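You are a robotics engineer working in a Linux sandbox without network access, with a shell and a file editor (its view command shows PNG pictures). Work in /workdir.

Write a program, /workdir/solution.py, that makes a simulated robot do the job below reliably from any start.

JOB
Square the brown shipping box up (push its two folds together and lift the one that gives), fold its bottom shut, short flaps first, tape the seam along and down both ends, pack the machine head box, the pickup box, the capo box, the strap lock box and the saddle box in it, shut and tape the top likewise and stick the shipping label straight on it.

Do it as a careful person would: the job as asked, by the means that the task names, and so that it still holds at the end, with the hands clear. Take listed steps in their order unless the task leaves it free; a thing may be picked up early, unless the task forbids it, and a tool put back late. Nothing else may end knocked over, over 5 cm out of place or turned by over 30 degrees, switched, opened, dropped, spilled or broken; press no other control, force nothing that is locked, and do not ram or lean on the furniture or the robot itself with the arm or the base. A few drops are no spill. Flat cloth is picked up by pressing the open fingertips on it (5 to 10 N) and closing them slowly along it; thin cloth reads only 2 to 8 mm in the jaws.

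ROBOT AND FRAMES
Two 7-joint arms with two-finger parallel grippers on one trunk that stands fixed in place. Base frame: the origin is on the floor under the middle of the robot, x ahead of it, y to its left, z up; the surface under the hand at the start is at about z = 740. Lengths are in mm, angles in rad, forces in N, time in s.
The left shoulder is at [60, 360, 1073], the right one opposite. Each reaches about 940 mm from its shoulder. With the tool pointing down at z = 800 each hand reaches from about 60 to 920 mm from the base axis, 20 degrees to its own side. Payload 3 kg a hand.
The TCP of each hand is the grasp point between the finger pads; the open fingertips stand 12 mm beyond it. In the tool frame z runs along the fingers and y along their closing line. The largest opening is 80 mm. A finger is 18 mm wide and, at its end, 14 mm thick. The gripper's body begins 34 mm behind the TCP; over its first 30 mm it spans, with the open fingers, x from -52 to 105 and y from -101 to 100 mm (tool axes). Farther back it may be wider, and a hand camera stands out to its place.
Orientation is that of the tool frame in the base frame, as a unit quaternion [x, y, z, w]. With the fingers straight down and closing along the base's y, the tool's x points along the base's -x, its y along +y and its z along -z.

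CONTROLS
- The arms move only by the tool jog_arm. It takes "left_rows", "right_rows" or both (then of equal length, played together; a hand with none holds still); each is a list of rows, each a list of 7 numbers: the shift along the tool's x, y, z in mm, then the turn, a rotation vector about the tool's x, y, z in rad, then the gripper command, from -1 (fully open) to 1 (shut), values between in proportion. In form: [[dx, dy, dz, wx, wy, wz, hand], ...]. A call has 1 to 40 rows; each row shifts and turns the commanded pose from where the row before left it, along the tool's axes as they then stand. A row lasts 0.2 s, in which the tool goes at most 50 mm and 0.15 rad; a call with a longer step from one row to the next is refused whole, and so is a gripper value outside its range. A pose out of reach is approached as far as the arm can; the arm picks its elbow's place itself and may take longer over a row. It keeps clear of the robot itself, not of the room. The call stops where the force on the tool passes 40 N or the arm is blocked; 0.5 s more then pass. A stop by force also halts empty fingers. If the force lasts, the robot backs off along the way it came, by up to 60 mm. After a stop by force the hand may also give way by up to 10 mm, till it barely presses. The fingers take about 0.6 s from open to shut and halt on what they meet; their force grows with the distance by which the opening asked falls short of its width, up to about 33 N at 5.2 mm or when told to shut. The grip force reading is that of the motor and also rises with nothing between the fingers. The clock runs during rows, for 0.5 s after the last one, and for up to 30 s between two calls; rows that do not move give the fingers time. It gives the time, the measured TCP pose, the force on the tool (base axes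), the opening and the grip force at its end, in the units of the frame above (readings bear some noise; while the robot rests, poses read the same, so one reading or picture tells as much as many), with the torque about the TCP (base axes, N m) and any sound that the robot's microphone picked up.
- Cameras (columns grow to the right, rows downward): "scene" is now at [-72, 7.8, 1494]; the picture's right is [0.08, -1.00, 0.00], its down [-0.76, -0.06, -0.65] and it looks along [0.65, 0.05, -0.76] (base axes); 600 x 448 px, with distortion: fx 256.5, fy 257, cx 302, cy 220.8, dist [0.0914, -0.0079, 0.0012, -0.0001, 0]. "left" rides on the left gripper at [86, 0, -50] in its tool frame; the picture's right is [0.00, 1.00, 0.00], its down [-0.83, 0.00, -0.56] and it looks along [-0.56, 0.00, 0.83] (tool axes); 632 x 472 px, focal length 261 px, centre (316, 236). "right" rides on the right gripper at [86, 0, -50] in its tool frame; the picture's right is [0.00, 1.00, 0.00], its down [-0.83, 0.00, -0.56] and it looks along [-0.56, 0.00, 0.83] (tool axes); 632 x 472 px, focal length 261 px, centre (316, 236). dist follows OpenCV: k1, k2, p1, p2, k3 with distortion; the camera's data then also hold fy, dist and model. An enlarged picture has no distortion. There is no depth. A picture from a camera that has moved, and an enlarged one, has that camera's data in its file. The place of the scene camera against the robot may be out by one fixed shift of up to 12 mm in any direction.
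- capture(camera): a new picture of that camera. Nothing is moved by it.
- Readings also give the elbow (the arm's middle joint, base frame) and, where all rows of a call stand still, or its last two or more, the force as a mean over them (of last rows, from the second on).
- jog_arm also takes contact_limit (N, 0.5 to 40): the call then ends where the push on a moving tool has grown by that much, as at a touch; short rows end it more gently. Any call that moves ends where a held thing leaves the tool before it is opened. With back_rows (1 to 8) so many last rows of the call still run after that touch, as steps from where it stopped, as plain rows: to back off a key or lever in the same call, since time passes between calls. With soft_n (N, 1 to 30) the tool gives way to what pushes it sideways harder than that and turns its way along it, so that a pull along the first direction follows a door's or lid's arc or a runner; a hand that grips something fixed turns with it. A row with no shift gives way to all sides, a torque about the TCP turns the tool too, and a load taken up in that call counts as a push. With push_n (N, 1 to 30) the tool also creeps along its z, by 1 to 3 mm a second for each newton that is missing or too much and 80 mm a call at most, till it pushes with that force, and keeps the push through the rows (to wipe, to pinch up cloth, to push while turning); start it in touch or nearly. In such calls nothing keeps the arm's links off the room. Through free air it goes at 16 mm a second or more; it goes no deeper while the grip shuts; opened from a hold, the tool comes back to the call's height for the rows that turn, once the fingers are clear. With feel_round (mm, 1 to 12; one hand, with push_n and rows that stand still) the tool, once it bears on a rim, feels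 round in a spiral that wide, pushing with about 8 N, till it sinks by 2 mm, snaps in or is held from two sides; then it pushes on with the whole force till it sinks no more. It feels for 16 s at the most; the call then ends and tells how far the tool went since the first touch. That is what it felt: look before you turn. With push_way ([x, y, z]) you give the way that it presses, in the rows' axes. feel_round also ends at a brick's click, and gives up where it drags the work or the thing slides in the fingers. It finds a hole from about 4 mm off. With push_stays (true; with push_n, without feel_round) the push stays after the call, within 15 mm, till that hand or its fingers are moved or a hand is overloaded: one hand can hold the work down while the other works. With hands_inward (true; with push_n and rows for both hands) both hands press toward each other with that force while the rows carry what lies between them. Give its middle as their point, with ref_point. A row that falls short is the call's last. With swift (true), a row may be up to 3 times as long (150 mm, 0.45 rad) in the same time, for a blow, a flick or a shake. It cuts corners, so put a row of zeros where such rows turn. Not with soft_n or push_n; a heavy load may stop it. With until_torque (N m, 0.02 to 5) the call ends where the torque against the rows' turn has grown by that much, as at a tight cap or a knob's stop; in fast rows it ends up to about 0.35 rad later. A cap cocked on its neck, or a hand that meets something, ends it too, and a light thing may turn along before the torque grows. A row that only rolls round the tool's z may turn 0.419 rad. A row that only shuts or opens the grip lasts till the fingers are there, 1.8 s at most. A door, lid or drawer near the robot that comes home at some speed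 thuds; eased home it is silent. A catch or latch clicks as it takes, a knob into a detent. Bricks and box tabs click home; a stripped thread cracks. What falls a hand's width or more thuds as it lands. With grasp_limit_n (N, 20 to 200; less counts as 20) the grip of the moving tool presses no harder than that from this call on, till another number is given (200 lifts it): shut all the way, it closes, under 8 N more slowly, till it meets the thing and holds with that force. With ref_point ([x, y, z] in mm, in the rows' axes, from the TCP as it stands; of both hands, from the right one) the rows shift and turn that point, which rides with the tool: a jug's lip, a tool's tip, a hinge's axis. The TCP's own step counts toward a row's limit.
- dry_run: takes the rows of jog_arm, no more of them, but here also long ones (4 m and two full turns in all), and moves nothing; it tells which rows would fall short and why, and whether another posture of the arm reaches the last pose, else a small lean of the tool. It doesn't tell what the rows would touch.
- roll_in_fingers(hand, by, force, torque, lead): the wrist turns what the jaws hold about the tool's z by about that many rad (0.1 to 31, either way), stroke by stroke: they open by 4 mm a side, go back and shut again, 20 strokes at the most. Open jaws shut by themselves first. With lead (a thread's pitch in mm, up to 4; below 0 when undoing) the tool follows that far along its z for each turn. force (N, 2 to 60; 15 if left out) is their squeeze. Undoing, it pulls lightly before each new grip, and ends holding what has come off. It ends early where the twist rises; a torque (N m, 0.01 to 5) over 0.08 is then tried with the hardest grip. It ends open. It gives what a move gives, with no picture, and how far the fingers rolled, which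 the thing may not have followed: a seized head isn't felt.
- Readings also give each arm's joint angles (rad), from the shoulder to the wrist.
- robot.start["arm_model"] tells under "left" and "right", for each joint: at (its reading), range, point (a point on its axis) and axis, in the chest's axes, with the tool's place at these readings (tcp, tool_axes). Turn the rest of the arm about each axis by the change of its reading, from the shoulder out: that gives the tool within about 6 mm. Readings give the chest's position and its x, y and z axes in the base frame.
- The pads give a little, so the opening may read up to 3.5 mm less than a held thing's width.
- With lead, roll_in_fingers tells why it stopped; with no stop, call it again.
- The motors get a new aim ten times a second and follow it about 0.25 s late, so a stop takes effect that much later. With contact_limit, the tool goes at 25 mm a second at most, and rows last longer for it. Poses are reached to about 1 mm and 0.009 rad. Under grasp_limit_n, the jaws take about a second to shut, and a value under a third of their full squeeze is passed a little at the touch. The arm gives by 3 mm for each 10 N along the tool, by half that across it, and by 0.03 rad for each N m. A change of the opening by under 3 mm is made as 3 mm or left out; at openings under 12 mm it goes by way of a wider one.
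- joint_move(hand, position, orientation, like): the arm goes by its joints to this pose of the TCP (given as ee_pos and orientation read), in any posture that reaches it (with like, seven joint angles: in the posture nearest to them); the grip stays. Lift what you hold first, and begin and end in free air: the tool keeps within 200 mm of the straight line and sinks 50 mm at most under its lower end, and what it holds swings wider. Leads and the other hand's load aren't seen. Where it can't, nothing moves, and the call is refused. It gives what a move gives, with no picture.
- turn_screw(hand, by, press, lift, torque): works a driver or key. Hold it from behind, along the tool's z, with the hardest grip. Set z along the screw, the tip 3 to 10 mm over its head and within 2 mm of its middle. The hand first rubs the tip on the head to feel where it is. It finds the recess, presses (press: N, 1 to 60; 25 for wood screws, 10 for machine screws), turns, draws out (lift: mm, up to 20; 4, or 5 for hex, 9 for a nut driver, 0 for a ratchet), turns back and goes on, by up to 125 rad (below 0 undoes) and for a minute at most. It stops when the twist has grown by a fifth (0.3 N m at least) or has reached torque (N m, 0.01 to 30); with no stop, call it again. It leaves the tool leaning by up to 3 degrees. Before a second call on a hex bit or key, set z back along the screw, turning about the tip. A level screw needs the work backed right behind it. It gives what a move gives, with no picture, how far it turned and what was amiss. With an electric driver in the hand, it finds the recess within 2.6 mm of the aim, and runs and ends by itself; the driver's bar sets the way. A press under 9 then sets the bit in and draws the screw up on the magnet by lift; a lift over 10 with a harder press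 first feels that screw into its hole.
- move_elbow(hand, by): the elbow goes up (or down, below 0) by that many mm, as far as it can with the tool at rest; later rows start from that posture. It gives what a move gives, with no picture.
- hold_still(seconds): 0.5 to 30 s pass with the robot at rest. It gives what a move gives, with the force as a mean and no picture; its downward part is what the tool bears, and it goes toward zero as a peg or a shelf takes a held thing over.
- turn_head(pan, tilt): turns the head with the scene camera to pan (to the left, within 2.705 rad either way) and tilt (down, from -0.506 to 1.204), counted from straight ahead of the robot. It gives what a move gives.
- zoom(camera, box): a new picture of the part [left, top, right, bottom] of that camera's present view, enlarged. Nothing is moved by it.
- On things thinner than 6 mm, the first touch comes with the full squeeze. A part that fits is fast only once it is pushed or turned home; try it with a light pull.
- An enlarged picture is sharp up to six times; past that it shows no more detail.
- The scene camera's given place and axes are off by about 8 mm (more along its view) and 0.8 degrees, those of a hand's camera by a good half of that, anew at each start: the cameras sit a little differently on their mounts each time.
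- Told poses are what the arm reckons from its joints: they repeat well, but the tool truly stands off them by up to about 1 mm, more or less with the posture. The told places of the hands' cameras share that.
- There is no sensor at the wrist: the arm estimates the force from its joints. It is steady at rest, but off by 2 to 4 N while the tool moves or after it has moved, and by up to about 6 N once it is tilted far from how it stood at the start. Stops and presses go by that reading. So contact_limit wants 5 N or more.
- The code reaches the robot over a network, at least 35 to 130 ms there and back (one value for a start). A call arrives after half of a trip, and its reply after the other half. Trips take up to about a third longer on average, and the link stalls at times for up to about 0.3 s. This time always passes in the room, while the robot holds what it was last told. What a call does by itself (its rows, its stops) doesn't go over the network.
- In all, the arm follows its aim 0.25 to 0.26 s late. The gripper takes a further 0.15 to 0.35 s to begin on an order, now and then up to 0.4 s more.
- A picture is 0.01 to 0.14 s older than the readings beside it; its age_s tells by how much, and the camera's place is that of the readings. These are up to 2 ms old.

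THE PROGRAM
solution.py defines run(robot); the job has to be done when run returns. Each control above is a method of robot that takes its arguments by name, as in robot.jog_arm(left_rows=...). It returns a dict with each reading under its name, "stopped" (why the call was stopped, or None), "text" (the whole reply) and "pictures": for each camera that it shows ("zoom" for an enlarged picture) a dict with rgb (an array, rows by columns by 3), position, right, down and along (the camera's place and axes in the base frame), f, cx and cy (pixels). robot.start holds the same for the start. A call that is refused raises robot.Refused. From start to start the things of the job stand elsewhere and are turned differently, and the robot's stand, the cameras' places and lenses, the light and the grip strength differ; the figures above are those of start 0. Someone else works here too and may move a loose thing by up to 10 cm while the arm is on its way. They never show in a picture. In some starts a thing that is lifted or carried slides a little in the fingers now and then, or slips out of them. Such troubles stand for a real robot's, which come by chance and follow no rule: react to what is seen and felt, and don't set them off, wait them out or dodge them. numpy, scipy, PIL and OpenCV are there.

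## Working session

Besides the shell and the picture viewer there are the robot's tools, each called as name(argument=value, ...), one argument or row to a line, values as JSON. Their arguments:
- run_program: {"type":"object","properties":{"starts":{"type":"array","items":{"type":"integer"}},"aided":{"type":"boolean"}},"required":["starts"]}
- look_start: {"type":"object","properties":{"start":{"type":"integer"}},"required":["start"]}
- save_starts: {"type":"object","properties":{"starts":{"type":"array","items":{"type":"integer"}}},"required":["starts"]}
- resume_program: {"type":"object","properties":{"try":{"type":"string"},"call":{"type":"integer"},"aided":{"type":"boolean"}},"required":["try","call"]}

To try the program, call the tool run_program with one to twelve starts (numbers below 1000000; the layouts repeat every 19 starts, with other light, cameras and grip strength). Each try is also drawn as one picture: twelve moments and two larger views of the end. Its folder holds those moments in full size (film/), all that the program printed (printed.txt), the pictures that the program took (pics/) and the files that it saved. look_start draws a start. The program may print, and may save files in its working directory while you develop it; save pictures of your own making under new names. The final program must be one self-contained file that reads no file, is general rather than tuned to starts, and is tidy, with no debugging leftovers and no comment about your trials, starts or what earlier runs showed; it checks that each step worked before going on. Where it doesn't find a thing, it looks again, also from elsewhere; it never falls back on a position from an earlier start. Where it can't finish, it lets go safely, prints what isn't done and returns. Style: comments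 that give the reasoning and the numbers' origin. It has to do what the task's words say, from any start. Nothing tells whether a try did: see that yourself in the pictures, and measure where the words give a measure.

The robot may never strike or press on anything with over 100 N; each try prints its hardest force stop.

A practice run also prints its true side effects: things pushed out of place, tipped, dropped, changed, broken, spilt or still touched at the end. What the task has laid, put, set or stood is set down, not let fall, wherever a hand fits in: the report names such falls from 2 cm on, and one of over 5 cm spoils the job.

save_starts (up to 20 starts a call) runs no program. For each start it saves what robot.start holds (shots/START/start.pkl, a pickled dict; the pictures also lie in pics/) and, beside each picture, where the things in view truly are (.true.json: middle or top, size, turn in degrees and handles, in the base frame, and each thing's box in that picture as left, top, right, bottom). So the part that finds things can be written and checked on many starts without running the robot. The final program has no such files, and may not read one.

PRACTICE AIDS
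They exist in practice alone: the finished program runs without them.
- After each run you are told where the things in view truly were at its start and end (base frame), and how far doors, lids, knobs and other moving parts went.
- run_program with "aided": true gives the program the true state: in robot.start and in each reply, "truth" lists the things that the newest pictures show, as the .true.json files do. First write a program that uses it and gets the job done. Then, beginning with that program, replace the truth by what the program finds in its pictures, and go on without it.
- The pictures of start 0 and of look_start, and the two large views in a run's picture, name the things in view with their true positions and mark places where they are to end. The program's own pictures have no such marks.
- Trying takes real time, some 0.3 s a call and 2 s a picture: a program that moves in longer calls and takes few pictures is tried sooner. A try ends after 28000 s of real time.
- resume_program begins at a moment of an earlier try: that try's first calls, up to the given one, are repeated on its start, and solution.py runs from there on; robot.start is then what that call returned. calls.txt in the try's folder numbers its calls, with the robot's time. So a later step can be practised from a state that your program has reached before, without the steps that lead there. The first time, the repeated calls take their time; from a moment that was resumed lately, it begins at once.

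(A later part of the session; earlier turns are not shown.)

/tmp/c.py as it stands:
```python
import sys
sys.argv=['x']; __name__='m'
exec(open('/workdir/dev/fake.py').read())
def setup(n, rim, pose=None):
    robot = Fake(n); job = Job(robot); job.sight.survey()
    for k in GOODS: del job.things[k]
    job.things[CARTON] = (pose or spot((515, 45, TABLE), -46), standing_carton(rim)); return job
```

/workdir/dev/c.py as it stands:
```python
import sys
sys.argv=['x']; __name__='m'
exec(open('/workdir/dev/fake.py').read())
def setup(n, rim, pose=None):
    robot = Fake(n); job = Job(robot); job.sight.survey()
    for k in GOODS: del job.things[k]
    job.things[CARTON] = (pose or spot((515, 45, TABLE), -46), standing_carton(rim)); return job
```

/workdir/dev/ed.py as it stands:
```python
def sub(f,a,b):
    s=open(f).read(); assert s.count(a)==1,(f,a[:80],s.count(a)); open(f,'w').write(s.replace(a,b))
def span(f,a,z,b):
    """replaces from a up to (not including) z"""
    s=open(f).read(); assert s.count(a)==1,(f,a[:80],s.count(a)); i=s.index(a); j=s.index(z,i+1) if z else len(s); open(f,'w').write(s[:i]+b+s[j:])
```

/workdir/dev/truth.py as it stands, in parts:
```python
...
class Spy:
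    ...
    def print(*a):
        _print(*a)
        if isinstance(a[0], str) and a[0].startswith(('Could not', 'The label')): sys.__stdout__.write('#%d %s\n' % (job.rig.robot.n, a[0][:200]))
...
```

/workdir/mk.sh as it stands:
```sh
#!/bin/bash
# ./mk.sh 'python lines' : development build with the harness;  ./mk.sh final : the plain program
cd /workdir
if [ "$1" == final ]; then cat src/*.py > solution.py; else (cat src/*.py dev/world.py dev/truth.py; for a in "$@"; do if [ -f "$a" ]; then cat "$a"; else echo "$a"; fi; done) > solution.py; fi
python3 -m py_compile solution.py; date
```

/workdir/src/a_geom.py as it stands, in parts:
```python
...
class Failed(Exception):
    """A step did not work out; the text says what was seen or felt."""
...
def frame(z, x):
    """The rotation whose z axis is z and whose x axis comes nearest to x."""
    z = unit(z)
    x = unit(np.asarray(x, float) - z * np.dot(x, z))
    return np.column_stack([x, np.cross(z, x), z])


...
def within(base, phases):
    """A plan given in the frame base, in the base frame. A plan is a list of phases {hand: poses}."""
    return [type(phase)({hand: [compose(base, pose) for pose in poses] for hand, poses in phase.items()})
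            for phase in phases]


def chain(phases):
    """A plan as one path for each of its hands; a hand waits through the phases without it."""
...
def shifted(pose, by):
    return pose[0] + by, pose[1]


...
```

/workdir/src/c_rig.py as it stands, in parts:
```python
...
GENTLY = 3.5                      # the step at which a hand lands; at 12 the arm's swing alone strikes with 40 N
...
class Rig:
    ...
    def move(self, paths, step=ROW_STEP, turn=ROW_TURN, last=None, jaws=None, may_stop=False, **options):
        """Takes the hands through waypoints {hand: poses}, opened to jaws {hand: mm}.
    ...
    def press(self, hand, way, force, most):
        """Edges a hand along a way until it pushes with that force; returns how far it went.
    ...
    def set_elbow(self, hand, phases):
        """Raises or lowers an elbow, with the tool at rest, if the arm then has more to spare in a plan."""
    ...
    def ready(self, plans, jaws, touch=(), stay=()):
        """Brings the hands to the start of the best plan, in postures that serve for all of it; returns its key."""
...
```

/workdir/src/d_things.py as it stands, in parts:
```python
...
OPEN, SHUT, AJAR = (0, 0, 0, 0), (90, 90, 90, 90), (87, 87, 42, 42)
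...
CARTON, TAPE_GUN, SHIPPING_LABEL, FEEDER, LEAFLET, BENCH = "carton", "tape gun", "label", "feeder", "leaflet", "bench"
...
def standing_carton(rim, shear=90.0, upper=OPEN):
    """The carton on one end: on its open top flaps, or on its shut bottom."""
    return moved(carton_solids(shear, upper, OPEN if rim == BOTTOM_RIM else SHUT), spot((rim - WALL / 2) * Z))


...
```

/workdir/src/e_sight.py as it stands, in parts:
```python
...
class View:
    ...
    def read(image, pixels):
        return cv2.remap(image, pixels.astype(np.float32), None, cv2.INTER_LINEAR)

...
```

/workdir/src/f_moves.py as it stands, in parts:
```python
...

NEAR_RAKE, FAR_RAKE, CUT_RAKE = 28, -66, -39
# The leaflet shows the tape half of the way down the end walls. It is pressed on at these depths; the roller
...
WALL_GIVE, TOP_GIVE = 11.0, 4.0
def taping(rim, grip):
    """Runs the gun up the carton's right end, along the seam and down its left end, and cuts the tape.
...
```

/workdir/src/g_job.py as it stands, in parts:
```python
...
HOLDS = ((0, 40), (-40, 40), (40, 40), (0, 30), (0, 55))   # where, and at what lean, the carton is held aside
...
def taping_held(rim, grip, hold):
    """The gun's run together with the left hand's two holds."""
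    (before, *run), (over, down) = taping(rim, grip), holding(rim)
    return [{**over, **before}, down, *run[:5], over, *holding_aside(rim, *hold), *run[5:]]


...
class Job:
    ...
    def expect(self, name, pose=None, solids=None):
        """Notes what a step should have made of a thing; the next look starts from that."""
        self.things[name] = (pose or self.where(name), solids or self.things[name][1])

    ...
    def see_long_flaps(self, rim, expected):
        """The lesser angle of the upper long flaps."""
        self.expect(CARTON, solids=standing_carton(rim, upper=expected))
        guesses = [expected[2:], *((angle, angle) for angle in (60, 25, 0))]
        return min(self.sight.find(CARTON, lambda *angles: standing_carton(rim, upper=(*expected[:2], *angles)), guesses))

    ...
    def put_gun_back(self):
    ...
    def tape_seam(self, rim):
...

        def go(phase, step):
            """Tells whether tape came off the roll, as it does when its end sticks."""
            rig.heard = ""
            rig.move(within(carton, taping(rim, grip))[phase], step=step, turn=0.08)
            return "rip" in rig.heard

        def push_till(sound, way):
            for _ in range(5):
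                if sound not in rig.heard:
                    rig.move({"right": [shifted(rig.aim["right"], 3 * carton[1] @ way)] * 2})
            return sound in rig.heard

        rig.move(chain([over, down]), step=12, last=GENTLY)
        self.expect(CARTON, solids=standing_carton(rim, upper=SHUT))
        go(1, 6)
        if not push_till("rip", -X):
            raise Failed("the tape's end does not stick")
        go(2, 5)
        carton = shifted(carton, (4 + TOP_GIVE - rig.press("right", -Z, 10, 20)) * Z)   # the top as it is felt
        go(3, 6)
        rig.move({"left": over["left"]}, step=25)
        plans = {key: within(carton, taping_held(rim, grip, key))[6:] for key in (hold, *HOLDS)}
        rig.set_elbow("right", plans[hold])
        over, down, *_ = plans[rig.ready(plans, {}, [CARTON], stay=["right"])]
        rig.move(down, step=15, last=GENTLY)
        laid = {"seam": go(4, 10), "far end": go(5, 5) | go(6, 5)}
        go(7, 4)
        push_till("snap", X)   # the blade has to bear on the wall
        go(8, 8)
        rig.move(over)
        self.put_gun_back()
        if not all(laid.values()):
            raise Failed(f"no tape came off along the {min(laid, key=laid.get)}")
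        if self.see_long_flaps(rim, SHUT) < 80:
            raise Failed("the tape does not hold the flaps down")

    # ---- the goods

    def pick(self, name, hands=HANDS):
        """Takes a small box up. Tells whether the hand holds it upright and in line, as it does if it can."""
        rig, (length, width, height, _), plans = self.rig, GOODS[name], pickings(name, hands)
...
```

```bash
cd /workdir; PYTHONPATH=dev python3 - <<'EOF'
from ed import *
sub('src/f_moves.py', 'NEAR_RAKE, FAR_RAKE, CUT_RAKE = 28, -66, -39', 'NEAR_RAKE, FAR_RAKE, CUT_RAKE = 28, -76, -39')
span('src/g_job.py', '        def go(phase, step):', '        if self.see_long_flaps(rim, SHUT) < 80:', '''        def go(phase, step):
            """Tells whether tape came off the roll, as it does when it sticks."""
            rig.heard = ""
            rig.move(within(carton, taping(rim, grip))[phase], step=step, turn=0.08)
            return "rip" in rig.heard

        def dab_till(sound, way):
            """Weak jaws are prised open by a steady push on the roller; they do bear a short one."""
            stop = rig.aim["right"]
            for deeper in (3, 8):
                if sound not in rig.heard:
                    rig.move({"right": [shifted(stop, by * carton[1] @ way) for by in (-10, -10, deeper, deeper)]}, step=14)
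            return sound in rig.heard

        def along_wall(phases, way):
            """Tells whether the tape took at each stop."""
            took = []
            for phase in phases:
                go(phase, 5)
                took.append(dab_till("rip", way) and "snap" not in rig.heard)
            return took

        rig.move(chain([over, down]), step=12, last=GENTLY)
        self.expect(CARTON, solids=standing_carton(rim, upper=SHUT))
        near = along_wall((1, 2, 3), -X)
        go(4, 5)
        carton = shifted(carton, (4 + TOP_GIVE - rig.press("right", -Z, 10, 20)) * Z)   # the top as it is felt
        top = [go(5, 6) and "snap" not in rig.heard]
        rig.move({"left": over["left"]}, step=25)
        plans = {key: within(carton, taping_held(rim, grip, key))[8:] for key in (hold, *HOLDS)}
        rig.set_elbow("right", plans[hold])
        over, down, *_ = plans[rig.ready(plans, {}, [CARTON], stay=["right"])]
        rig.move(down, step=15, last=GENTLY)
        top.append(go(6, 10) and "snap" not in rig.heard)
        far = along_wall((7, 8, 9), X)
        go(10, 4)
        dab_till("snap", X)   # the blade has to bear on the wall
        go(11, 8)
        rig.move(over)
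        self.put_gun_back()
        print("tape", near, top, far)
        if not all(top) or sum(near) < 2 or sum(far) < 2:
            raise Failed("the tape has not stuck all the way")
''')
EOF
sed -n '/def tape_seam/,/def pick/p' src/g_job.py | tail -20; timeout 300 python3 dev/fake.py 6 7 2>&1 | tail -5; cat dev/truth.py
```

```text
        plans = {key: within(carton, taping_held(rim, grip, key))[8:] for key in (hold, *HOLDS)}
        rig.set_elbow("right", plans[hold])
        over, down, *_ = plans[rig.ready(plans, {}, [CARTON], stay=["right"])]
        rig.move(down, step=15, last=GENTLY)
        top.append(go(6, 10) and "snap" not in rig.heard)
        far = along_wall((7, 8, 9), X)
        go(10, 4)
        dab_till("snap", X)   # the blade has to bear on the wall
        go(11, 8)
        rig.move(over)
        self.put_gun_back()
        print("tape", near, top, far)
        if not all(top) or sum(near) < 2 or sum(far) < 2:
            raise Failed("the tape has not stuck all the way")
        if self.see_long_flaps(rim, SHUT) < 80:
            raise Failed("the tape does not hold the flaps down")

    # ---- the goods

    def pick(self, name, hands=HANDS):
tape [False, False, False] [False, False] [False, False, False]
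L6 [1 W(515,45,-46)n1:0.5 W(515,45,-46)n1:0.5] [6 0.3#1 FAILED the tape has not stuck all the way] clock 242 cpu 56 

# ---- development: aided harness
import copy, sys, re
FROM = None      # (run folder, step) to resume from
UNTIL = 99; SKIP = ()
SAVE = True
TRUTH = {}
def tline():
    out = []
    for n, t in TRUTH.items():
        if n == 'brown shipping box': out.append('BOX %s y%s t%s' % (t['centre'], t['yaw'], t['tilt']))
        elif n.startswith('brown shipping box ') and 'now' in t and 'back wall' not in n and abs(t['now']) > 1.5: out.append(''.join(w[0] for w in n.split()[3:]) + ':%g' % t['now'])
    return ' '.join(sorted(out))
REPLAY = None    # (run, call): feed that run's replies up to the call
def run_dir(run): return glob.glob('/workdir/runs/%03d_start%s' % (run if isinstance(run, tuple) else (run, '*')))[0]
def packed(r):
    if isinstance(r, str): return r
    return dict(r, pictures={c: dict(p, rgb=cv2.imencode('.png', np.ascontiguousarray(p['rgb']))[1].tobytes()) for c, p in r.get('pictures', {}).items()})
def unpack(r):
    if isinstance(r, str): return r
    return dict(r, pictures={c: dict(p, rgb=cv2.imdecode(np.frombuffer(p['rgb'], np.uint8), 1)) for c, p in r.get('pictures', {}).items()})
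def read_log(run):
    out = {}
    with open(run_dir(run) + '/log.pkl', 'rb') as f:
        while True:
            try: n, name, r, *_ = pickle.load(f)
            except EOFError: return out
            out[n] = (name, r)
class Spy:
    def __init__(s, robot, n=0): s.robot = robot; s.start = robot.start; s.Refused = robot.Refused; s.n = n; s.last = robot.start; s.log = open('log.pkl', 'wb'); s.old = {n: x for n, x in read_log(REPLAY[0]).items() if n <= REPLAY[1]} if REPLAY else {}
    def __getattr__(s, name):
        f = getattr(s.robot, name)
        def call(**kw):
            if s.n + 1 in s.old:
                was, r = s.old[s.n + 1]; assert was == name, ('replay differs', s.n + 1, was, name); r = unpack(r)
            else:
                try: r = f(**kw)
                except s.Refused as e: r = str(e)
            s.n += 1; pickle.dump((s.n, name, packed(r), kw), s.log); s.log.flush()
            if isinstance(r, str): print('   REFUSED', name, r[:200]); raise s.Refused(r)
            for t in r.get('truth', []): TRUTH[t['name']] = t
            if 'left_joint angles' in r:
                s.last = r
                extra = [l for l in r['text'].split('\n') if l and not (l.split(':')[0] in r and l.startswith(('left', 'right', 'clock', 'chest', 'head', 'stops so far', 'hardest press')))]
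                if extra: print('   NOTE #%d' % s.n, name, [e[:200] for e in extra])
                if name == 'move_elbow': print('   elbow #%d' % s.n, kw, r[kw['hand'] + '_joint angles'], r[kw['hand'] + '_elbow'], r[kw['hand'] + '_contact_force'])
                if name == 'joint_move':
                    d = np.abs(np.array(r[kw['hand'] + '_joint angles']) - kw['like']).max()
                    if d > 0.1: print('   posture off by %.2f' % d)
            return r
        return call
def plain(x):
    if isinstance(x, Solid): return {'__solid': dict(x.__dict__)}
    if isinstance(x, Unknown): return {'__unknown': dict(x.__dict__)}
    if isinstance(x, dict): return {k: plain(v) for k, v in x.items()}
    if isinstance(x, (list, tuple)): return type(x)(plain(v) for v in x)
    return x
def rich(x):
    if isinstance(x, dict) and '__unknown' in x: u = Unknown((), ()); u.__dict__.update(x['__unknown']); return u
    if isinstance(x, dict) and '__solid' in x: d = x['__solid']; return Solid(d['pose'][0], d['half'], d['colour'], d['pose'][1], d['round'], d.get('vague', False))
    if isinstance(x, dict): return {k: rich(v) for k, v in x.items()}
    if isinstance(x, (list, tuple)): return type(x)(rich(v) for v in x)
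    return x
def true_carton(pose, shear, lying):
    """(pose, shear) of the carton by the truth, in the frame nearest to the expected one"""
    t = TRUTH.get('brown shipping box'); w = TRUTH.get('brown shipping box left wall', {}).get('now'); b = TRUTH.get('brown shipping box back wall', {}).get('now')
    if w is None and b is not None: w = 180 - b
    if t is None: return None
    if lying: return compose(spot([*t['centre'][:2], TABLE], t['yaw']), spot((-115, 0, 0))), w or shear
    h = heading(pose[1][:, 0]); yaw = h + wrap(t['yaw'] - h, 180); R = rot(Z, yaw)
    s = shear if w is None else min((w, 180 - w), key=lambda a: abs(a - shear) + (0 if a == w else 0.01))
    if w is not None and abs(w - 90) < 15: s = w if (t['centre'][2] > 830) else 180 - w
    c = np.array([*t['centre'][:2], TABLE]); d = R @ (HALF_SHORT * rot(Z, s) @ X + BOARD / 2 * Y)
    return (min((c + d, c - d), key=lambda p: np.linalg.norm(p - pose[0])), R), s
def pack_view(v): return dict(rgb=cv2.imencode('.png', v.raw)[1].tobytes(), pic=v.pic, balls=v.balls, camera=v.camera, error=v.error.values.copy(), mat=v.mat)
_View = View.__init__; SHOWN = []
def view_init(v, camera, picture, error, mat, balls):
    _View(v, camera, picture, error, mat, balls); v.raw = np.ascontiguousarray(picture['rgb']); v.pic = {k: x for k, x in picture.items() if k != 'rgb'}; v.mat = mat
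    SHOWN.append(v)
View.__init__ = view_init
def record(sight, kind, name, **more):
    g = sight.rig
    if SAVE: pickle.dump(plain(dict(kind=kind, name=name, views=[pack_view(v) for v in SHOWN], things=dict(sight.things), truth=dict(TRUTH), call=g.robot.n, **more)), open('look_%04d.pkl' % g.robot.n, 'wb'))
def versus(name, pose, solids, shear=None):
    if name == CARTON:
        got = true_carton(pose, shear or JOB.shear, corners(pose, solids)[:, 2].max() < TABLE + 185 and pose[0][2] < TABLE + 1 and abs(corners(ORIGIN, solids).mean(0)[0]) > 50); new = got and got[0]
    else: new = true_pose(name, TRUTH)
    if new is None: return 'no truth'
    c = corners(ORIGIN, solids).mean(0) * [1, 1, 0]
    return 'ERR %s %.1f' % (local(pose, place(new, c))[:2] - c[:2], wrap(heading(new[1][:, 0]) - heading(pose[1][:, 0]), 180 if name in GOODS else 360))
_look, _held, _survey = Sight.look, Sight.held, Sight.survey
def told_look(s, name, *a, **k):
    before = s.things[name]; TRUTH.clear(); SHOWN.clear(); t0 = time.time(); m = _look(s, name, *a, **k); quiet = sys._getframe(1).f_code.co_name == 'look_round'
    if quiet and (not m or apart(before[0], m.pose())[0] < 6): return m
    record(s, 'look', name, before=before)
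    if not m: print('   look #%d %s UNSEEN %s' % (s.rig.robot.n, name, [v.camera for v in SHOWN])); return m
    print('   look #%d %s %s share %.2f of %.0f moved %s %.1f' % (s.rig.robot.n, name, ''.join(v.camera[0] for v in SHOWN), m.share(), m.shown, local(before[0], m.pose()[0])[:2], wrap(heading(m.pose()[1][:, 0]) - heading(before[0][1][:, 0]))),
          m.values[6:] if len(m.values) > 6 else '', versus(name, m.pose(), m.solids(), m.values[6] if len(m.values) == 7 else None), tline() if name == CARTON else '', '%.0fs' % (time.time() - t0))
    return m
def told_held(s, name, hand, solids, grip):
    TRUTH.clear(); SHOWN.clear(); new = _held(s, name, hand, solids, grip); tool = s.rig.pose(hand); pose = compose(tool, inverse(new))
    record(s, 'held', name, tool=tool, grip=grip, solids=solids); t = TRUTH.get('red tape gun' if name == TAPE_GUN else name); d = compose(grip, inverse(new))
    print('   held #%d' % s.rig.robot.n, name, 'UNSEEN' if new is grip else ('shift %s turn %s' % (d[0], np.degrees(turn_between(np.eye(3), d[1])))), 'ERR %s' % (local(pose, t['centre']) - ([-141.5, 50.5, 0] if name == TAPE_GUN else solids[0].pose[0])) if t else '')
    return new
def told_survey(s):
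    _survey(s); TRUTH.update(layout_things(LAYOUT))
    say('survey', ' '.join('%s %s (%.2f)' % (m.name[:4], '%d %d %.1f' % (*m.pose()[0][:2], heading(m.pose()[1][:, 0])) if m.name in (BENCH, LEAFLET) else versus(m.name, m.pose(), m.solids())[4:], m.share()) for m in s.models)); del s.models
    print({c: e.values for c, e in s.errors.items()})
Sight.look, Sight.held, Sight.survey = told_look, told_held, told_survey
def which_layout(start):
    m = re.search(r'start(\d+)', os.getcwd())
    if m: return int(m.group(1)) % 19
    return min(range(19), key=lambda n: np.linalg.norm(np.array(pickle.load(open('/workdir/shots/%d/start.pkl' % n, 'rb'))['right_ee_pos']) - start['right_ee_pos']))
_move = Rig.move; TRACE = [True]; PEEK = [False]
def peek(g, tag=''):
    TRUTH.clear(); g.robot.capture(camera='scene'); print('      peek #%d' % g.robot.n, tag, tline())
def traced(g, paths, *a, **k):
    try: return _move(g, paths, *a, **k)
    finally:
        if TRACE[0]:
            fr = sys._getframe(1); tag = fr.f_code.co_name
            while fr.f_code.co_name in ('grip', 'take', 'press', 'go', 'push_till', 'ready', '<genexpr>'): fr = fr.f_back
            r = g.reply; src = SOURCE[fr.f_lineno - 1].strip().replace('rig.', '')[:34]
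            print('  %4.0f #%d %-34s' % (r['clock'], g.robot.n, src), ' | '.join('%s F%s d%s T%.2f w%.1f' % (h[0], g.force(h), g.pose(h)[0] - g.aim[h][0], np.array(r.get(h + '_torque', [0, 0, 0])) @ JOB.things[CARTON][0][1][:, 1] if CARTON in JOB.things else 0, g.opening(h)) for h in HANDS if h in paths or np.linalg.norm(g.force(h)) > 5))
            if PEEK[0] and tag not in ('press', 'grip'): peek(g)
Rig.move = traced
_select = Rig.select
def told(g, plans, *a, **k):
    r = _select(g, plans, *a, **k)
    if sys._getframe(1).f_code.co_name == 'ready': print('   plan', r[1], '%.1f' % r[0])
    return r
Rig.select = told
SOURCE = open('solution.py').read().split('\n') if os.path.exists('solution.py') else []
def state(job):
    g = job.rig
    return plain(dict(n=g.robot.n, things=dict(job.things), wall=g.room.wall, front=g.room.front, aim=g.aim, jaws=g.jaws, load={h: g.planner.arms[h].load for h in HANDS}, layout=LAYOUT,
                      job={k: v for k, v in job.__dict__.items() if k not in ('rig', 'sight', 'things', 'room')}, sight={k: v for k, v in job.sight.__dict__.items() if k not in ('rig', 'things', 'job')},
                      start={k: v for k, v in g.robot.start.items() if k != 'truth'}, reply={k: v for k, v in g.reply.items() if k not in ('pictures', 'truth')}))
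def say(*a): sys.__stdout__.write(' '.join(map(str, a)) + '\n'); print(*a)
def make(robot):
    global LAYOUT, JOB
    sys.stdout = open('trace.txt', 'w', buffering=1)
    spy = Spy(robot); first = 0
    if FROM:
        st = rich(pickle.load(open(run_dir(FROM[0]) + '/step_%02d.pkl' % FROM[1], 'rb'))); first = FROM[1]; LAYOUT = st['layout']
        spy.start = st['start']; spy.n = st['n']
    else: LAYOUT = which_layout(robot.start)
    JOB = job = Job(spy); g = job.rig
    if FROM:
        job.things.update(st['things']); g.room.wall, g.room.front, g.aim, g.jaws, g.reply = st['wall'], st['front'], st['aim'], st['jaws'], st['reply']
        for h in HANDS: g.planner.arms[h].load = st['load'][h]; g.planner.arms[h].opening = g.opening(h)
        job.__dict__.update(st['job']); job.sight.__dict__.update(st['sight'])
        print('resumed at clock', robot.start.get('clock'), 'saved', g.reply['clock'])
    return job, first
def before(job, i): pass
_print = print
def run(robot):
    global print
    job, first = make(robot); t0 = time.time()
    def print(*a):
        _print(*a)
        if isinstance(a[0], str) and a[0].startswith(('Could not', 'The label')): sys.__stdout__.write('#%d %s\n' % (job.rig.robot.n, a[0][:200]))
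    for i, step in enumerate(job.steps()):
        if i < first or i in SKIP: continue
        pickle.dump(state(job), open('step_%02d.pkl' % i, 'wb'))
        if i > UNTIL: break
        print('== step %d at call %d, clock %.0f, real %.0f: %s' % (i, job.rig.robot.n, job.rig.reply['clock'], time.time() - t0, step[0])); before(job, i)
        if not job.do(*step): say('FAILED step', i); break
    peek(job.rig, 'end')
```

```bash
cd /workdir; grep -n "heard" dev/*.py; sed -i "s/'grip', 'take', 'press', 'go', 'push_till'/'grip', 'take', 'press', 'go', 'along_wall'/" dev/truth.py; grep -n "== step" runs/086_start65/trace.txt
```

```text
dev/fake.py:13:        r = {'heard': 'rip snap', 'stopped': None, 'clock': s.clock, 'text': ''}
1:== step 0 at call 0, clock 0, real 0: find the things
17:== step 1 at call 33, clock 40, real 79: make room
28:== step 2 at call 49, clock 89, real 412: open the flat carton
37:== step 3 at call 73, clock 144, real 493: stand it bottom up
49:== step 4 at call 98, clock 173, real 543: set it square
60:== step 5 at call 122, clock 200, real 605: fold its bottom shut
83:== step 6 at call 160, clock 264, real 739: tape its bottom
```

```bash
cd /workdir; python3 - <<'EOF'
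s=open('dev/fake.py').read()
s=s.replace("r = {'heard': 'rip snap', 'stopped'","r = {'heard': 'rip snap' if any(f.function == 'dab_till' and f.frame.f_locals['sound'] == 'snap' for f in __import__('inspect').stack(0)) else 'rip', 'stopped'")
open('dev/fake.py','w').write(s)
EOF
timeout 300 python3 dev/fake.py 6 7 2>&1 | tail -3; ./mk.sh 'FROM=((86,65),6)' 'UNTIL=6'
```

```text
tape [True, True, True] [True, True] [True, True, True]
L6 [1 W(515,45,-46)n1:0.5 W(515,45,-46)n1:0.5] [6 0.3#1] clock 283 cpu 59 
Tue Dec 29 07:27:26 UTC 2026
```

resume_program(
  try="runs/086_start65",
  call=160,
  aided=true,
)

```text
start 65: the program ran to its end; ended at 413 s after 82 calls; force stops 0; side effects: none; picture: runs/089_start65/film.png
truly, at the start (base frame, mm): brown shipping box middle [435.0, 171.0, 742.0], turned -90.0 degrees; machine head box middle [410.0, 380.0, 759.0], turned -86.0 degrees; brown shipping box inside top [390.0, 171.0, 829.0], turned -90.0 degrees; pickup box middle [304.0, 435.0, 758.0], turned 163.0 degrees; capo box middle [490.0, 375.0, 754.0], turned -92.0 degrees; strap lock box middle [706.0, 172.0, 755.0], turned -102.0 degrees; saddle box middle [669.0, 288.0, 752.0], turned 158.0 degrees; shipping label middle [580.0, -380.0, 815.0], turned -90.0 degrees; brown shipping box back top flap middle [529.0, -1.0, 752.0], turned to 0.0 degrees (shut 90.0, open 0.0); brown shipping box back wall middle [435.0, -1.0, 752.0], turned to 178.0 degrees (shut 90.0, open 0.0); brown shipping box front top flap middle [529.0, 171.0, 742.0], turned to 0.0 degrees (shut 90.0, open 0.0); brown shipping box left bottom flap middle [345.0, 200.0, 749.0], turned to 0.0 degrees (shut 90.0, open 0.0); brown shipping box left wall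 middle [435.0, 200.0, 749.0], turned to 2.0 degrees (shut 90.0, open 0.0); brown shipping box left top flap middle [525.0, 200.0, 749.0], turned to 0.0 degrees (shut 90.0, open 0.0); shipping box leaflet middle [869.0, 130.0, 873.0], turned -90.0 degrees; brown shipping box front bottom flap middle [341.0, 171.0, 742.0], turned to 0.0 degrees (shut 90.0, open 0.0)
truly, at the end (base frame, mm): brown shipping box middle [455.0, -19.0, 877.0], turned -46.0 degrees; machine head box middle [410.0, 380.0, 759.0], turned -86.0 degrees; brown shipping box inside top [518.0, 43.0, 922.0], turned -46.0 degrees; pickup box middle [304.0, 435.0, 758.0], turned 163.0 degrees; capo box middle [490.0, 375.0, 754.0], turned -92.0 degrees; strap lock box middle [706.0, 172.0, 755.0], turned -102.0 degrees; saddle box middle [669.0, 288.0, 752.0], turned 158.0 degrees; shipping label middle [580.0, -380.0, 815.0], turned -90.0 degrees; red tape gun middle [426.0, -240.0, 769.0], turned 2.0 degrees; brown shipping box front top flap middle [455.0, -18.0, 783.0], turned to 0.5 degrees (shut 90.0, open 0.0); label feeder middle [606.0, -380.0, 777.0], turned -90.0 degrees; brown shipping box front bottom flap middle [486.0, 12.0, 928.0], turned to 90.2 degrees (shut 90.0, open 0.0); brown shipping box right wall middle [600.0, -41.0, 877.0], turned to 89.9 degrees (shut 90.0, open 0.0); brown shipping box right bottom flap middle [569.0, -10.0, 924.0], turned to 90.0 degrees (shut 90.0, open 0.0); brown shipping box right top flap middle [599.0, -41.0, 787.0], turned to 0.5 degrees (shut 90.0, open 0.0); brown shipping box left bottom flap middle [467.0, 95.0, 924.0], turned to 90.0 degrees (shut 90.0, open 0.0)
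truly, parts that move: brown shipping box back top flap turns from 90 (shut) to 0 (open) degrees: 0 at the start, 0 to 2 on the way, 1.9 at the end; brown shipping box back wall turns from 90 (shut) to 0 (open) degrees: 178 at the start, 90.1 to 178 on the way, 90.1 at the end; brown shipping box front top flap turns from 90 (shut) to 0 (open) degrees: 0 at the start, 0 to 0.9 on the way, 0.5 at the end; brown shipping box left bottom flap turns from 90 (shut) to 0 (open) degrees: 0 at the start, 0 to 90 on the way, 90 at the end; brown shipping box left wall turns from 90 (shut) to 0 (open) degrees: 2 at the start, 2 to 89.9 on the way, 89.9 at the end; brown shipping box left top flap turns from 90 (shut) to 0 (open) degrees: 0 at the start, -0.5 to 0 on the way, -0.5 at the end; brown shipping box front bottom flap turns from 90 (shut) to 0 (open) degrees: 0 at the start, 0 to 90.3 on the way, 90.2 at the end; brown shipping box right bottom flap turns from 90 (shut) to 0 (open) degrees: 87.2 at the start, 87.2 to 90 on the way, 90 at the end
```

```bash
cd /workdir; cut -c1-190 runs/089_start65/trace.txt | sed -n '12,80p'; cat dev/ends.py | head -30
```

```text
   REFUSED joint_move it found no way there; nothing moved
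   plan (-40, 40) 0.1
   REFUSED joint_move it found no way there; nothing moved
   posture off by 0.15
   posture off by 0.13
   look #199 carton sl share 0.75 of 1693 moved [-0.6 -0.4] -0.2  ERR [ 1.1 -1. ] -0.2 BOX [453.0, -18.0, 877.0] y-46.0 t90 bbf:41.9 fbf:41.8 lbf:87.2 lw:89.4 rbf:87.2 rw:89.4 5s
   held #202 tape gun shift [-1.4  0.  -0.4] turn [-0.   0.1 -0. ] ERR [-0.4  0.4 -0. ]
   327 #203 move(chain([over, down]), step=12, l F[-0.2  0.  24.4] d[0.6 0.8 7.9] T-0.07 w78.1 | r F[ 2.2 -0.8 -6. ] d[-0.3 -0.2 -0.2] T0.11 w22.1
   NOTE #204 jog_arm ['heard: rip']
   330 #204 near = along_wall((1, 2, 3), -X)   l F[-0.3  0.2 24.3] d[0.6 0.8 7.9] T-0.09 w78.1 | r F[ 4.6 -5.1 -5.8] d[ 1.8 -2.1  0.5] T-0.46 w22.7
   NOTE #205 jog_arm ['heard: rip']
   331 #205 near = along_wall((1, 2, 3), -X)   l F[-0.5  0.4 24.7] d[0.7 0.9 7.9] T-0.07 w78.1 | r F[ 4.6 -4.2 -7.7] d[ 1.2 -1.   0. ] T-0.38 w22.7
   332 #206 near = along_wall((1, 2, 3), -X)   l F[-0.2  0.1 24.3] d[0.7 0.9 7.9] T-0.07 w78.1 | r F[ 3.7 -3.8 -6.9] d[ 1.3 -0.8 -0.5] T-0.41 w23.0
   NOTE #207 jog_arm ['heard: rip']
   334 #207 move({"right": [shifted(stop, by * l F[-0.5  0.2 24.4] d[0.7 0.9 7.9] T-0.06 w78.1 | r F[ 4.8 -2.8 -7.3] d[ 1.2 -1.5 -0.3] T-0.46 w23.2
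   341 #208 go(4, 5)                           l F[ 0.6  0.  23.8] d[0.7 0.9 7.9] T-0.09 w78.1 | r F[ 1.5 -0.2 -7.2] d[-0.4  0.5 -0.9] T-0.03 w22.1
   342 #209 carton = shifted(carton, (4 + TOP_ l F[ 1.1 -0.3 23.1] d[0.7 0.9 7.9] T-0.09 w78.1 | r F[ 1.2  0.3 -7.1] d[-0.5  0.8  0.2] T0.01 w22.1
   NOTE #210 jog_arm ['heard: rip']
   343 #210 carton = shifted(carton, (4 + TOP_ l F[ 0.6 -0.2 23.7] d[0.7 0.9 7.9] T-0.09 w78.1 | r F[ 1.8  0.4 -1. ] d[0.1 0.8 1. ] T0.05 w22.1
   344 #211 carton = shifted(carton, (4 + TOP_ l F[ 0.3 -0.2 23.6] d[0.6 0.8 7.9] T-0.09 w78.1 | r F[2.3 0.4 2.4] d[-0.2  0.5  2.4] T0.09 w22.1
   NOTE #212 jog_arm ['heard: rip']
   346 #212 top = [go(5, 6) and "snap" not in  l F[ 0.7  0.  23.7] d[0.6 0.8 7.9] T-0.09 w78.1 | r F[ 3.  -2.1  4.5] d[ 0.2 -0.7  2.8] T-0.02 w22.1
   347 #213 move({"left": over["left"]}, step= l F[-0.9 -0.8 -0.6] d[-0.1  0.2  0.8] T-0.09 w80.1 | r F[ 2.9 -2.4  5.1] d[ 0.3 -0.5  2.7] T0.19 w22.1
   NOTE #214 move_elbow ['heard: rip']
   elbow #214 {'hand': 'right', 'by': -42.218673796076246} [-0.997, 0.843, 1.632, 2.18, -2.213, 0.326, 1.354] [255.1, -509.8, 1287.0] [2.4, -2.0, 3.9]
   plan (-40, 40) 0.4
   358 #219 move(down, step=15, last=GENTLY)   l F[-4.8  2.8 13.6] d[-0.3  0.   6. ] T-0.21 w79.8
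   NOTE #220 jog_arm ['heard: rip, rip, rip, rip']
   365 #220 top.append(go(6, 10) and "snap" no l F[-3.9  3.5 13.8] d[0.2 0.5 6. ] T-0.18 w79.8 | r F[ 1.  -0.9 -1.1] d[-0.3  0.5  0.5] T-0.45 w22.1
   NOTE #221 jog_arm ['heard: rip']
   372 #221 far = along_wall((7, 8, 9), X)     l F[-1.9  1.2 12.4] d[ 1.  -0.2  5.9] T-0.21 w79.8 | r F[-3.   2.8 -6.3] d[-3.3  2.9  0.4] T0.46 w23.0
   NOTE #222 jog_arm ['heard: rip']
   373 #222 far = along_wall((7, 8, 9), X)     l F[-1.4  0.7 12.1] d[ 1.1 -0.3  5.9] T-0.20 w79.8 | r F[-2.4  3.3 -5.7] d[-2.8  2.4  0.8] T0.48 w23.0
   NOTE #223 jog_arm ['heard: rip']
   375 #223 far = along_wall((7, 8, 9), X)     l F[-1.6  0.6 12.2] d[ 1.2 -0.3  5.9] T-0.20 w79.8 | r F[-0.4  3.2 -7.2] d[-2.5  2.5  0.1] T0.35 w23.0
   381 #224 go(10, 4)                          l F[-2.2  1.9 12.6] d[ 1.1 -0.3  5.9] T-0.22 w79.8 | r F[ 1.1  0.1 -6.5] d[-0.   0.9 -0.1] T-0.02 w23.5
   383 #225 move({"right": [shifted(stop, by * l F[-1.6  0.4 12.2] d[ 1.1 -0.3  5.9] T-0.19 w79.8 | r F[ 0.  -0.7 -8.5] d[-0.8  1.  -0.5] T0.11 w23.5
   384 #226 move({"right": [shifted(stop, by * l F[-1.8  1.1 12.2] d[ 1.1 -0.3  5.9] T-0.22 w79.8 | r F[ 1.7  1.4 -7.4] d[-0.1  1.  -0.3] T0.14 w23.5
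   386 #227 go(11, 8)                          l F[-1.8  0.8 12.5] d[ 1.1 -0.3  5.9] T-0.22 w79.8 | r F[ 3.3 -1.1 -7.5] d[0.1 0.5 0.5] T0.19 w23.5
   388 #228 move(over)                         l F[-3.6  0.7 -1. ] d[-0.4  0.8  0.8] T-0.38 w80.1 | r F[ 3.5 -0.8 -7.3] d[-0.3  1.   0.2] T0.16 w23.5
   plan 0 0.2
   NOTE #232 joint_move ['heard: snap']
   406 #236 move(near, step=25)                r F[ 1.4  0.  -4.9] d[-0.1  0.4  0.5] T-0.01 w22.1
   408 #237 move(down, step=8)                 r F[ 0.4 -0.1 -4.3] d[0.4 0.6 0.7] T0.00 w22.1
   410 #238 grip({"right": 50})                r F[2.3 0.3 0.9] d[0.6 0.5 1.5] T0.05 w50.1
   412 #239 move(away, step=25)                r F[ 1.5  1.5 -0.5] d[-0.4 -0.  -0.1] T-0.12 w50.1
tape [True, True, True] [True, True] [True, True, True]
   look #241 carton sl share 0.89 of 2481 moved [3.1 0.8] 0.1 [90.8 90.7] ERR [-1.3 -1.1] -0.3 BOX [455.0, -19.0, 877.0] y-46.0 t90 fbf:90.2 lbf:90 rbf:90 rw:89.9 2s
      peek #242 end BOX [455.0, -19.0, 877.0] y-46.0 t90 fbf:90.2 lbf:90 rbf:90 rw:89.9
"""ends.py run_start:call:rim(b|t) ...: the end walls, rectified, 3 px/mm"""
import sys; A = sys.argv[1:]
exec(open('/workdir/dev/c.py').read())
src = open('/workdir/dev/truth.py').read(); exec(src[src.index('def plain'):src.index('def true_carton')])
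tiles = []
for a in A:
    run, c, rim = a.split(':'); rim = BOTTOM_RIM if rim == 'b' else TOP_RIM
    d = rich(pickle.load(open(glob.glob('/workdir/runs/%s/look_%04d.pkl' % (run.replace('_', '_start'), int(c)))[0], 'rb'))); pose = d['things'][CARTON][0]
    for v in d['views']:
        im = cv2.imdecode(np.frombuffer(v['rgb'], np.uint8), 1); view = View(v['camera'], dict(v['pic'], rgb=im), Unknown(v['error'], [0] * 6), v['mat'], v['balls'])
        for end in (-1, 1):
            if (local(pose, view.pose()[0])[0] * end) < END + 30: continue
            y, z = np.meshgrid(np.arange(-50, 50, 1 / 3), np.arange(-8, 112, 1 / 3)); P = place(pose, np.stack([0 * y + end * END, y, rim + BOARD - z], -1))
            t = view.read(view.rgb, view.pixels(P)); r = np.log((t[..., 0] + 2) / (t[..., 1] + 2)); r = cv2.GaussianBlur(r, (0, 0), 2); m = np.median(r[40:300])
            t = np.uint8(np.clip(80 + (r - m) * 900, 0, 255)); t = cv2.cvtColor(t, cv2.COLOR_GRAY2BGR)
            for k in range(0, 111, 10): cv2.line(t, (0, 24 + 3 * k), (20 + 20 * (k % 50 == 0), 24 + 3 * k), (0, 255, 255), 1)
            cv2.putText(t, '%s %s%+d' % (a, v['camera'][0], end), (45, 350), 0, 0.55, (0, 0, 255), 2); tiles.append(t)
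n = min(6, len(tiles))
while len(tiles) % n: tiles.append(tiles[0] * 0)
cv2.imwrite('/tmp/m.png', np.vstack([np.hstack(tiles[i:i + n]) for i in range(0, len(tiles), n)]))
```

```bash
cd /workdir; PYTHONPATH=dev python3 - <<'EOF'
from ed import *
sub('src/g_job.py', '''        def dab_till(sound, way):
            """Weak jaws are prised open by a steady push on the roller; they do bear a short one."""
            stop = rig.aim["right"]
            for deeper in (3, 8):''', '''        def dab_till(sound, way, most=8):
            """Weak jaws are prised open by a steady push on the roller; they do bear a short one."""
            stop = rig.aim["right"]
            for deeper in range(3, most + 1, 5):''')
sub('src/g_job.py', 'dab_till("snap", X)   # the blade has to bear on the wall', 'dab_till("snap", X, 28)   # the blade has to bear on the wall, however the gun has given way')
EOF
python3 dev/ends.py 089_65:241:b; grep -n "== step 6" runs/086_start68/trace.txt; ./mk.sh 'FROM=((86,68),6)' 'UNTIL=6'
```

```text
95:== step 6 at call 186, clock 329, real 933: tape its bottom
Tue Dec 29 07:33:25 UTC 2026
```

View /tmp/m.png

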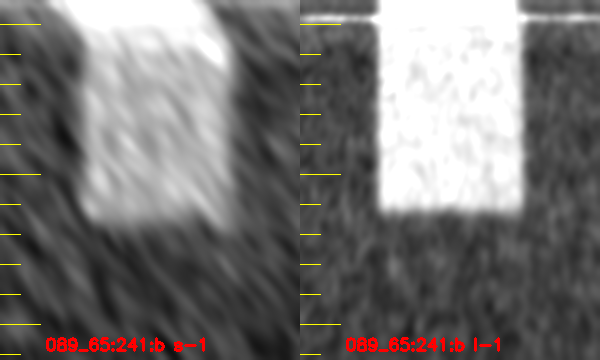

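resume_program(
  try="runs/086_start68",
  call=186,
  aided=true,
)

```text
start 68: the program ran to its end; ended at 481 s after 96 calls; force stops 0; side effects: none; picture: runs/090_start68/film.png
truly, at the start (base frame, mm): brown shipping box middle [418.0, 205.0, 742.0], turned -65.0 degrees; machine head box middle [504.0, 436.0, 759.0], turned -84.0 degrees; brown shipping box inside top [378.0, 186.0, 829.0], turned -65.0 degrees; pickup box middle [370.0, 399.0, 758.0], turned 35.0 degrees; capo box middle [705.0, 399.0, 754.0], turned 84.0 degrees; strap lock box middle [655.0, 276.0, 755.0], turned -50.0 degrees; saddle box middle [691.0, -63.0, 752.0], turned 75.0 degrees; shipping label middle [489.0, -379.0, 815.0], turned -111.0 degrees; brown shipping box back top flap middle [577.0, 90.0, 752.0], turned to 0.0 degrees (shut 90.0, open 0.0); brown shipping box back wall middle [492.0, 49.0, 752.0], turned to 178.0 degrees (shut 90.0, open 0.0); brown shipping box left wall middle [406.0, 231.0, 749.0], turned to 2.0 degrees (shut 90.0, open 0.0); brown shipping box back bottom flap middle [407.0, 9.0, 752.0], turned to 0.0 degrees (shut 90.0, open 0.0); shipping box leaflet middle [868.0, 75.0, 873.0], turned -97.0 degrees; brown shipping box left bottom flap middle [324.0, 192.0, 749.0], turned to 0.0 degrees (shut 90.0, open 0.0); brown shipping box left top flap middle [488.0, 270.0, 749.0], turned to 0.0 degrees (shut 90.0, open 0.0); red tape gun middle [516.0, -208.0, 769.0], turned 5.0 degrees
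truly, at the end (base frame, mm): brown shipping box middle [455.0, -18.0, 877.0], turned -46.0 degrees; machine head box middle [504.0, 436.0, 759.0], turned -84.0 degrees; brown shipping box inside top [517.0, 43.0, 922.0], turned -46.0 degrees; pickup box middle [370.0, 399.0, 758.0], turned 35.0 degrees; capo box middle [705.0, 399.0, 754.0], turned 84.0 degrees; strap lock box middle [655.0, 276.0, 755.0], turned -50.0 degrees; saddle box middle [604.0, 399.0, 752.0], turned -78.0 degrees; shipping label middle [489.0, -379.0, 815.0], turned -111.0 degrees; red tape gun middle [482.0, -210.0, 769.0], turned 4.0 degrees; label feeder middle [513.0, -388.0, 777.0], turned -111.0 degrees; brown shipping box front top flap middle [455.0, -18.0, 783.0], turned to 0.3 degrees (shut 90.0, open 0.0); brown shipping box front bottom flap middle [486.0, 13.0, 928.0], turned to 90.2 degrees (shut 90.0, open 0.0); brown shipping box right wall middle [600.0, -40.0, 877.0], turned to 89.6 degrees (shut 90.0, open 0.0); brown shipping box right top flap middle [599.0, -40.0, 787.0], turned to 0.5 degrees (shut 90.0, open 0.0); brown shipping box back bottom flap middle [550.0, 74.0, 928.0], turned to 90.2 degrees (shut 90.0, open 0.0); brown shipping box left bottom flap middle [466.0, 95.0, 924.0], turned to 90.0 degrees (shut 90.0, open 0.0)
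truly, parts that move: brown shipping box back top flap turns from 90 (shut) to 0 (open) degrees: 0 at the start, 0 to 1.9 on the way, 1.9 at the end; brown shipping box back wall turns from 90 (shut) to 0 (open) degrees: 178 at the start, 82.3 to 178 on the way, 90.4 at the end; brown shipping box left wall turns from 90 (shut) to 0 (open) degrees: 2 at the start, 2 to 97.7 on the way, 89.6 at the end; brown shipping box back bottom flap turns from 90 (shut) to 0 (open) degrees: 0 at the start, -9.7 to 90.3 on the way, 90.2 at the end; brown shipping box left bottom flap turns from 90 (shut) to 0 (open) degrees: 0 at the start, -0.2 to 90.8 on the way, 90 at the end; brown shipping box left top flap turns from 90 (shut) to 0 (open) degrees: 0 at the start, -0.6 to 0 on the way, -0.6 at the end; brown shipping box front top flap turns from 90 (shut) to 0 (open) degrees: 0 at the start, 0 to 1.7 on the way, 0.3 at the end; brown shipping box front bottom flap turns from 90 (shut) to 0 (open) degrees: 0 at the start, -0.3 to 90.3 on the way, 90.2 at the end
```

```bash
cd /workdir; cut -c1-190 runs/090_start68/trace.txt | sed -n '/held #/,$p' | sed 's/l F[^|]*| //' | head -70
```

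```text
   held #238 tape gun shift [-0.2  0.  -3.4] turn [-0.   0.8  0. ] ERR [-1.5  0.1  0.7]
   381 #239 move(chain([over, down]), step=12, r F[-0.5  2.2  0.4] d[-0.2 -0.3 -0.1] T0.09 w22.1
   NOTE #240 jog_arm ['heard: rip']
   384 #240 near = along_wall((1, 2, 3), -X)   r F[ 3.3 -1.4  1.6] d[ 1.  -3.1  0.4] T-0.47 w22.6
   385 #241 near = along_wall((1, 2, 3), -X)   r F[ 2.4 -0.9 -0.7] d[ 0.4 -1.9  0.2] T-0.40 w22.6
   NOTE #242 jog_arm ['heard: rip']
   386 #242 move({"right": [shifted(stop, by * r F[4.1 0.2 0.7] d[ 0.7 -2.7  0.5] T-0.55 w22.9
   388 #243 near = along_wall((1, 2, 3), -X)   r F[ 4.1 -0.4 -1.8] d[-0.3 -1.3  0.5] T-0.18 w22.9
   NOTE #244 jog_arm ['heard: rip']
   389 #244 move({"right": [shifted(stop, by * r F[ 2.9 -1.9  0.5] d[ 0.5 -2.2  0.5] T-0.62 w23.1
   396 #245 go(4, 5)                           r F[0.6 1.  0.8] d[-1.  -0.3  0.6] T0.38 w22.1
   397 #246 carton = shifted(carton, (4 + TOP_ r F[-0.1  1.2  0.6] d[-0.9 -0.1  0.5] T0.36 w22.1
   NOTE #247 jog_arm ['heard: rip']
   398 #247 carton = shifted(carton, (4 + TOP_ r F[-1.8  1.4  2.8] d[-1.2  0.1  1.5] T0.31 w22.1
   399 #248 carton = shifted(carton, (4 + TOP_ r F[-0.3  0.8 10.8] d[-1.3 -0.3  4.1] T0.36 w22.1
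   NOTE #249 jog_arm ['heard: rip']
   401 #249 top = [go(5, 6) and "snap" not in  r F[1.5 0.8 9.8] d[-0.3 -1.5  3.9] T0.33 w22.1
   403 #250 move({"left": over["left"]}, step= r F[ 0.8  0.1 10.8] d[-0.2 -1.3  3.9] T0.32 w22.1
   plan (0, 40) 0.2
   414 #254 move(down, step=15, last=GENTLY)   r F[0.5 1.2 9.3] d[-1.1 -1.   4.3] T0.42 w22.1
   NOTE #255 jog_arm ['heard: rip, rip, rip, rip, rip']
   420 #255 top.append(go(6, 10) and "snap" no r F[0.8 1.3 4.2] d[-1.4 -0.9  1.5] T0.00 w22.1
   NOTE #256 jog_arm ['heard: rip']
   428 #256 far = along_wall((7, 8, 9), X)     r F[-4.1  6.9  1.3] d[-2.8  1.2  0.9] T1.25 w23.4
   NOTE #257 jog_arm ['heard: rip']
   429 #257 far = along_wall((7, 8, 9), X)     r F[-2.6  4.   0.6] d[-3.5  1.3  1.1] T0.93 w23.4
   431 #258 far = along_wall((7, 8, 9), X)     r F[-2.3  4.   1.1] d[-3.   1.7  0.2] T1.06 w23.4
   432 #259 move({"right": [shifted(stop, by * r F[-3.3  3.9 -0.4] d[-4.1  1.4  0.9] T1.20 w23.9
   434 #260 move({"right": [shifted(stop, by * r F[-4.7  6.6  0.6] d[-3.3  0.8  0.8] T1.32 w25.0
   440 #261 go(10, 4)                          r F[-0.1  1.1 -0.6] d[-0.9  0.2  0.5] T0.63 w25.0
   442 #262 move({"right": [shifted(stop, by * r F[ 0.3  1.7 -1.4] d[-0.5  0.1  0.4] T0.50 w25.0
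   443 #263 move({"right": [shifted(stop, by * r F[-0.3  1.9  0.3] d[-0.5  0.1  0.5] T0.46 w25.0
   445 #264 move({"right": [shifted(stop, by * r F[-0.3  0.8 -0.6] d[-1.  -0.1  0.7] T0.54 w25.0
   447 #265 move({"right": [shifted(stop, by * r F[-1.6  5.3  1.8] d[-2.7  1.   2. ] T0.72 w24.7
   449 #266 move({"right": [shifted(stop, by * r F[-7.1  8.2  4.6] d[-5.3  3.   3. ] T1.14 w24.7
   451 #267 move({"right": [shifted(stop, by * r F[-7.9  9.   7.6] d[-6.2  3.9  4.5] T1.21 w25.5
   454 #268 go(11, 8)                          r F[ 1.7 -0.7 -0.8] d[-1.3  0.5  0.9] T0.57 w24.7
   455 #269 move(over)                         l F[-1.5 -1.2  0.6] d[-0.1  0.4  1.1] T-0.42 w80.1
   plan 0 1.0
   NOTE #272 joint_move ['heard: snap']
   474 #276 move(near, step=25)                r F[-0.9  1.  -2.4] d[-0.9 -0.  -0.7] T0.15 w22.6
   475 #277 move(down, step=8)                 r F[0.2 1.4 1.2] d[-0.6  0.4  1.2] T0.11 w22.1
   478 #278 grip({"right": 50})                r F[ 2.3 -0.6  3.8] d[-0.2 -0.   1.7] T0.30 w49.9
   480 #279 move(away, step=25)                r F[ 0.   0.3 -1. ] d[-0.4  0.3  0.1] T-0.01 w49.9
tape [True, True, True] [True, True] [True, True, False]
   look #281 carton sl share 0.86 of 2388 moved [0.9 1.7] -0.0 [90.9 90.1] ERR [1.2 0.2] -0.3 BOX [455.0, -18.0, 877.0] y-46.0 t90 bbf:90.2 fbf:90.2 lbf:90 lw:89.6 rbf:90 rw:89.6 2s
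      peek #282 end BOX [455.0, -18.0, 877.0] y-46.0 t90 bbf:90.2 fbf:90.2 lbf:90 lw:89.6
```

```bash
cd /workdir; ls -d runs/08[6-9]*; for d in runs/088*; do echo $d; cut -c1-190 $d/trace.txt | sed 's/l F[^|]*| //' | grep -E -A8 "go\(7" | head -14; done; python3 dev/ends.py 090_68:281:b
```

```text
runs/086_start58
runs/086_start61
runs/086_start64
runs/086_start65
runs/086_start66
runs/086_start68
runs/086_start69
runs/086_start70
runs/087_start65
runs/088_start65
runs/089_start65
runs/088_start65
   375 #215 go(7, 4)                           r F[ 1.1  1.1 -8.3] d[-0.1  0.2  0.3] T-0.05 w23.2
   376 #216 push_till("snap", X)   # the blade r F[ 0.2  1.  -7.1] d[ 0.8 -0.5 -0.3] T0.13 w23.2
   NOTE #217 jog_arm ['heard: snap']
   377 #217 push_till("snap", X)   # the blade r F[ 0.1  1.4 -6.7] d[-1.   0.1  0.3] T0.33 w23.2
   379 #218 go(8, 8)                           r F[ 2.2  0.1 -6.8] d[ 0.2 -0.6 -0.4] T0.07 w23.2
   380 #219 move(over)                         r F[ 2.2 -0.4 -7.2] d[ 0.5 -0.6 -0.3] T-0.04 w23.2
   plan 0 0.2
   398 #227 move(near, step=25)                r F[ 2.   0.  -5.4] d[-0.5  0.2 -0.1] T0.03 w22.1
   399 #228 move(down, step=8)                 r F[ 0.9  0.6 -4.3] d[-0.5 -0.4  0.2] T-0.11 w22.1
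--
   517 #281 go(7, 4)                           r F[ 1.6 -0.1 -7.6] d[-0.7  0.1 -0.4] T0.02 w23.2
   518 #282 push_till("snap", X)   # the blade r F[ 0.9 -0.4 -7.7] d[-0.5  0.5  0.3] T-0.11 w23.2
   519 #283 push_till("snap", X)   # the blade r F[ 0.6 -1.  -6.6] d[-0.4  0.9 -0.1] T0.15 w23.2
   NOTE #284 jog_arm ['heard: snap']
```

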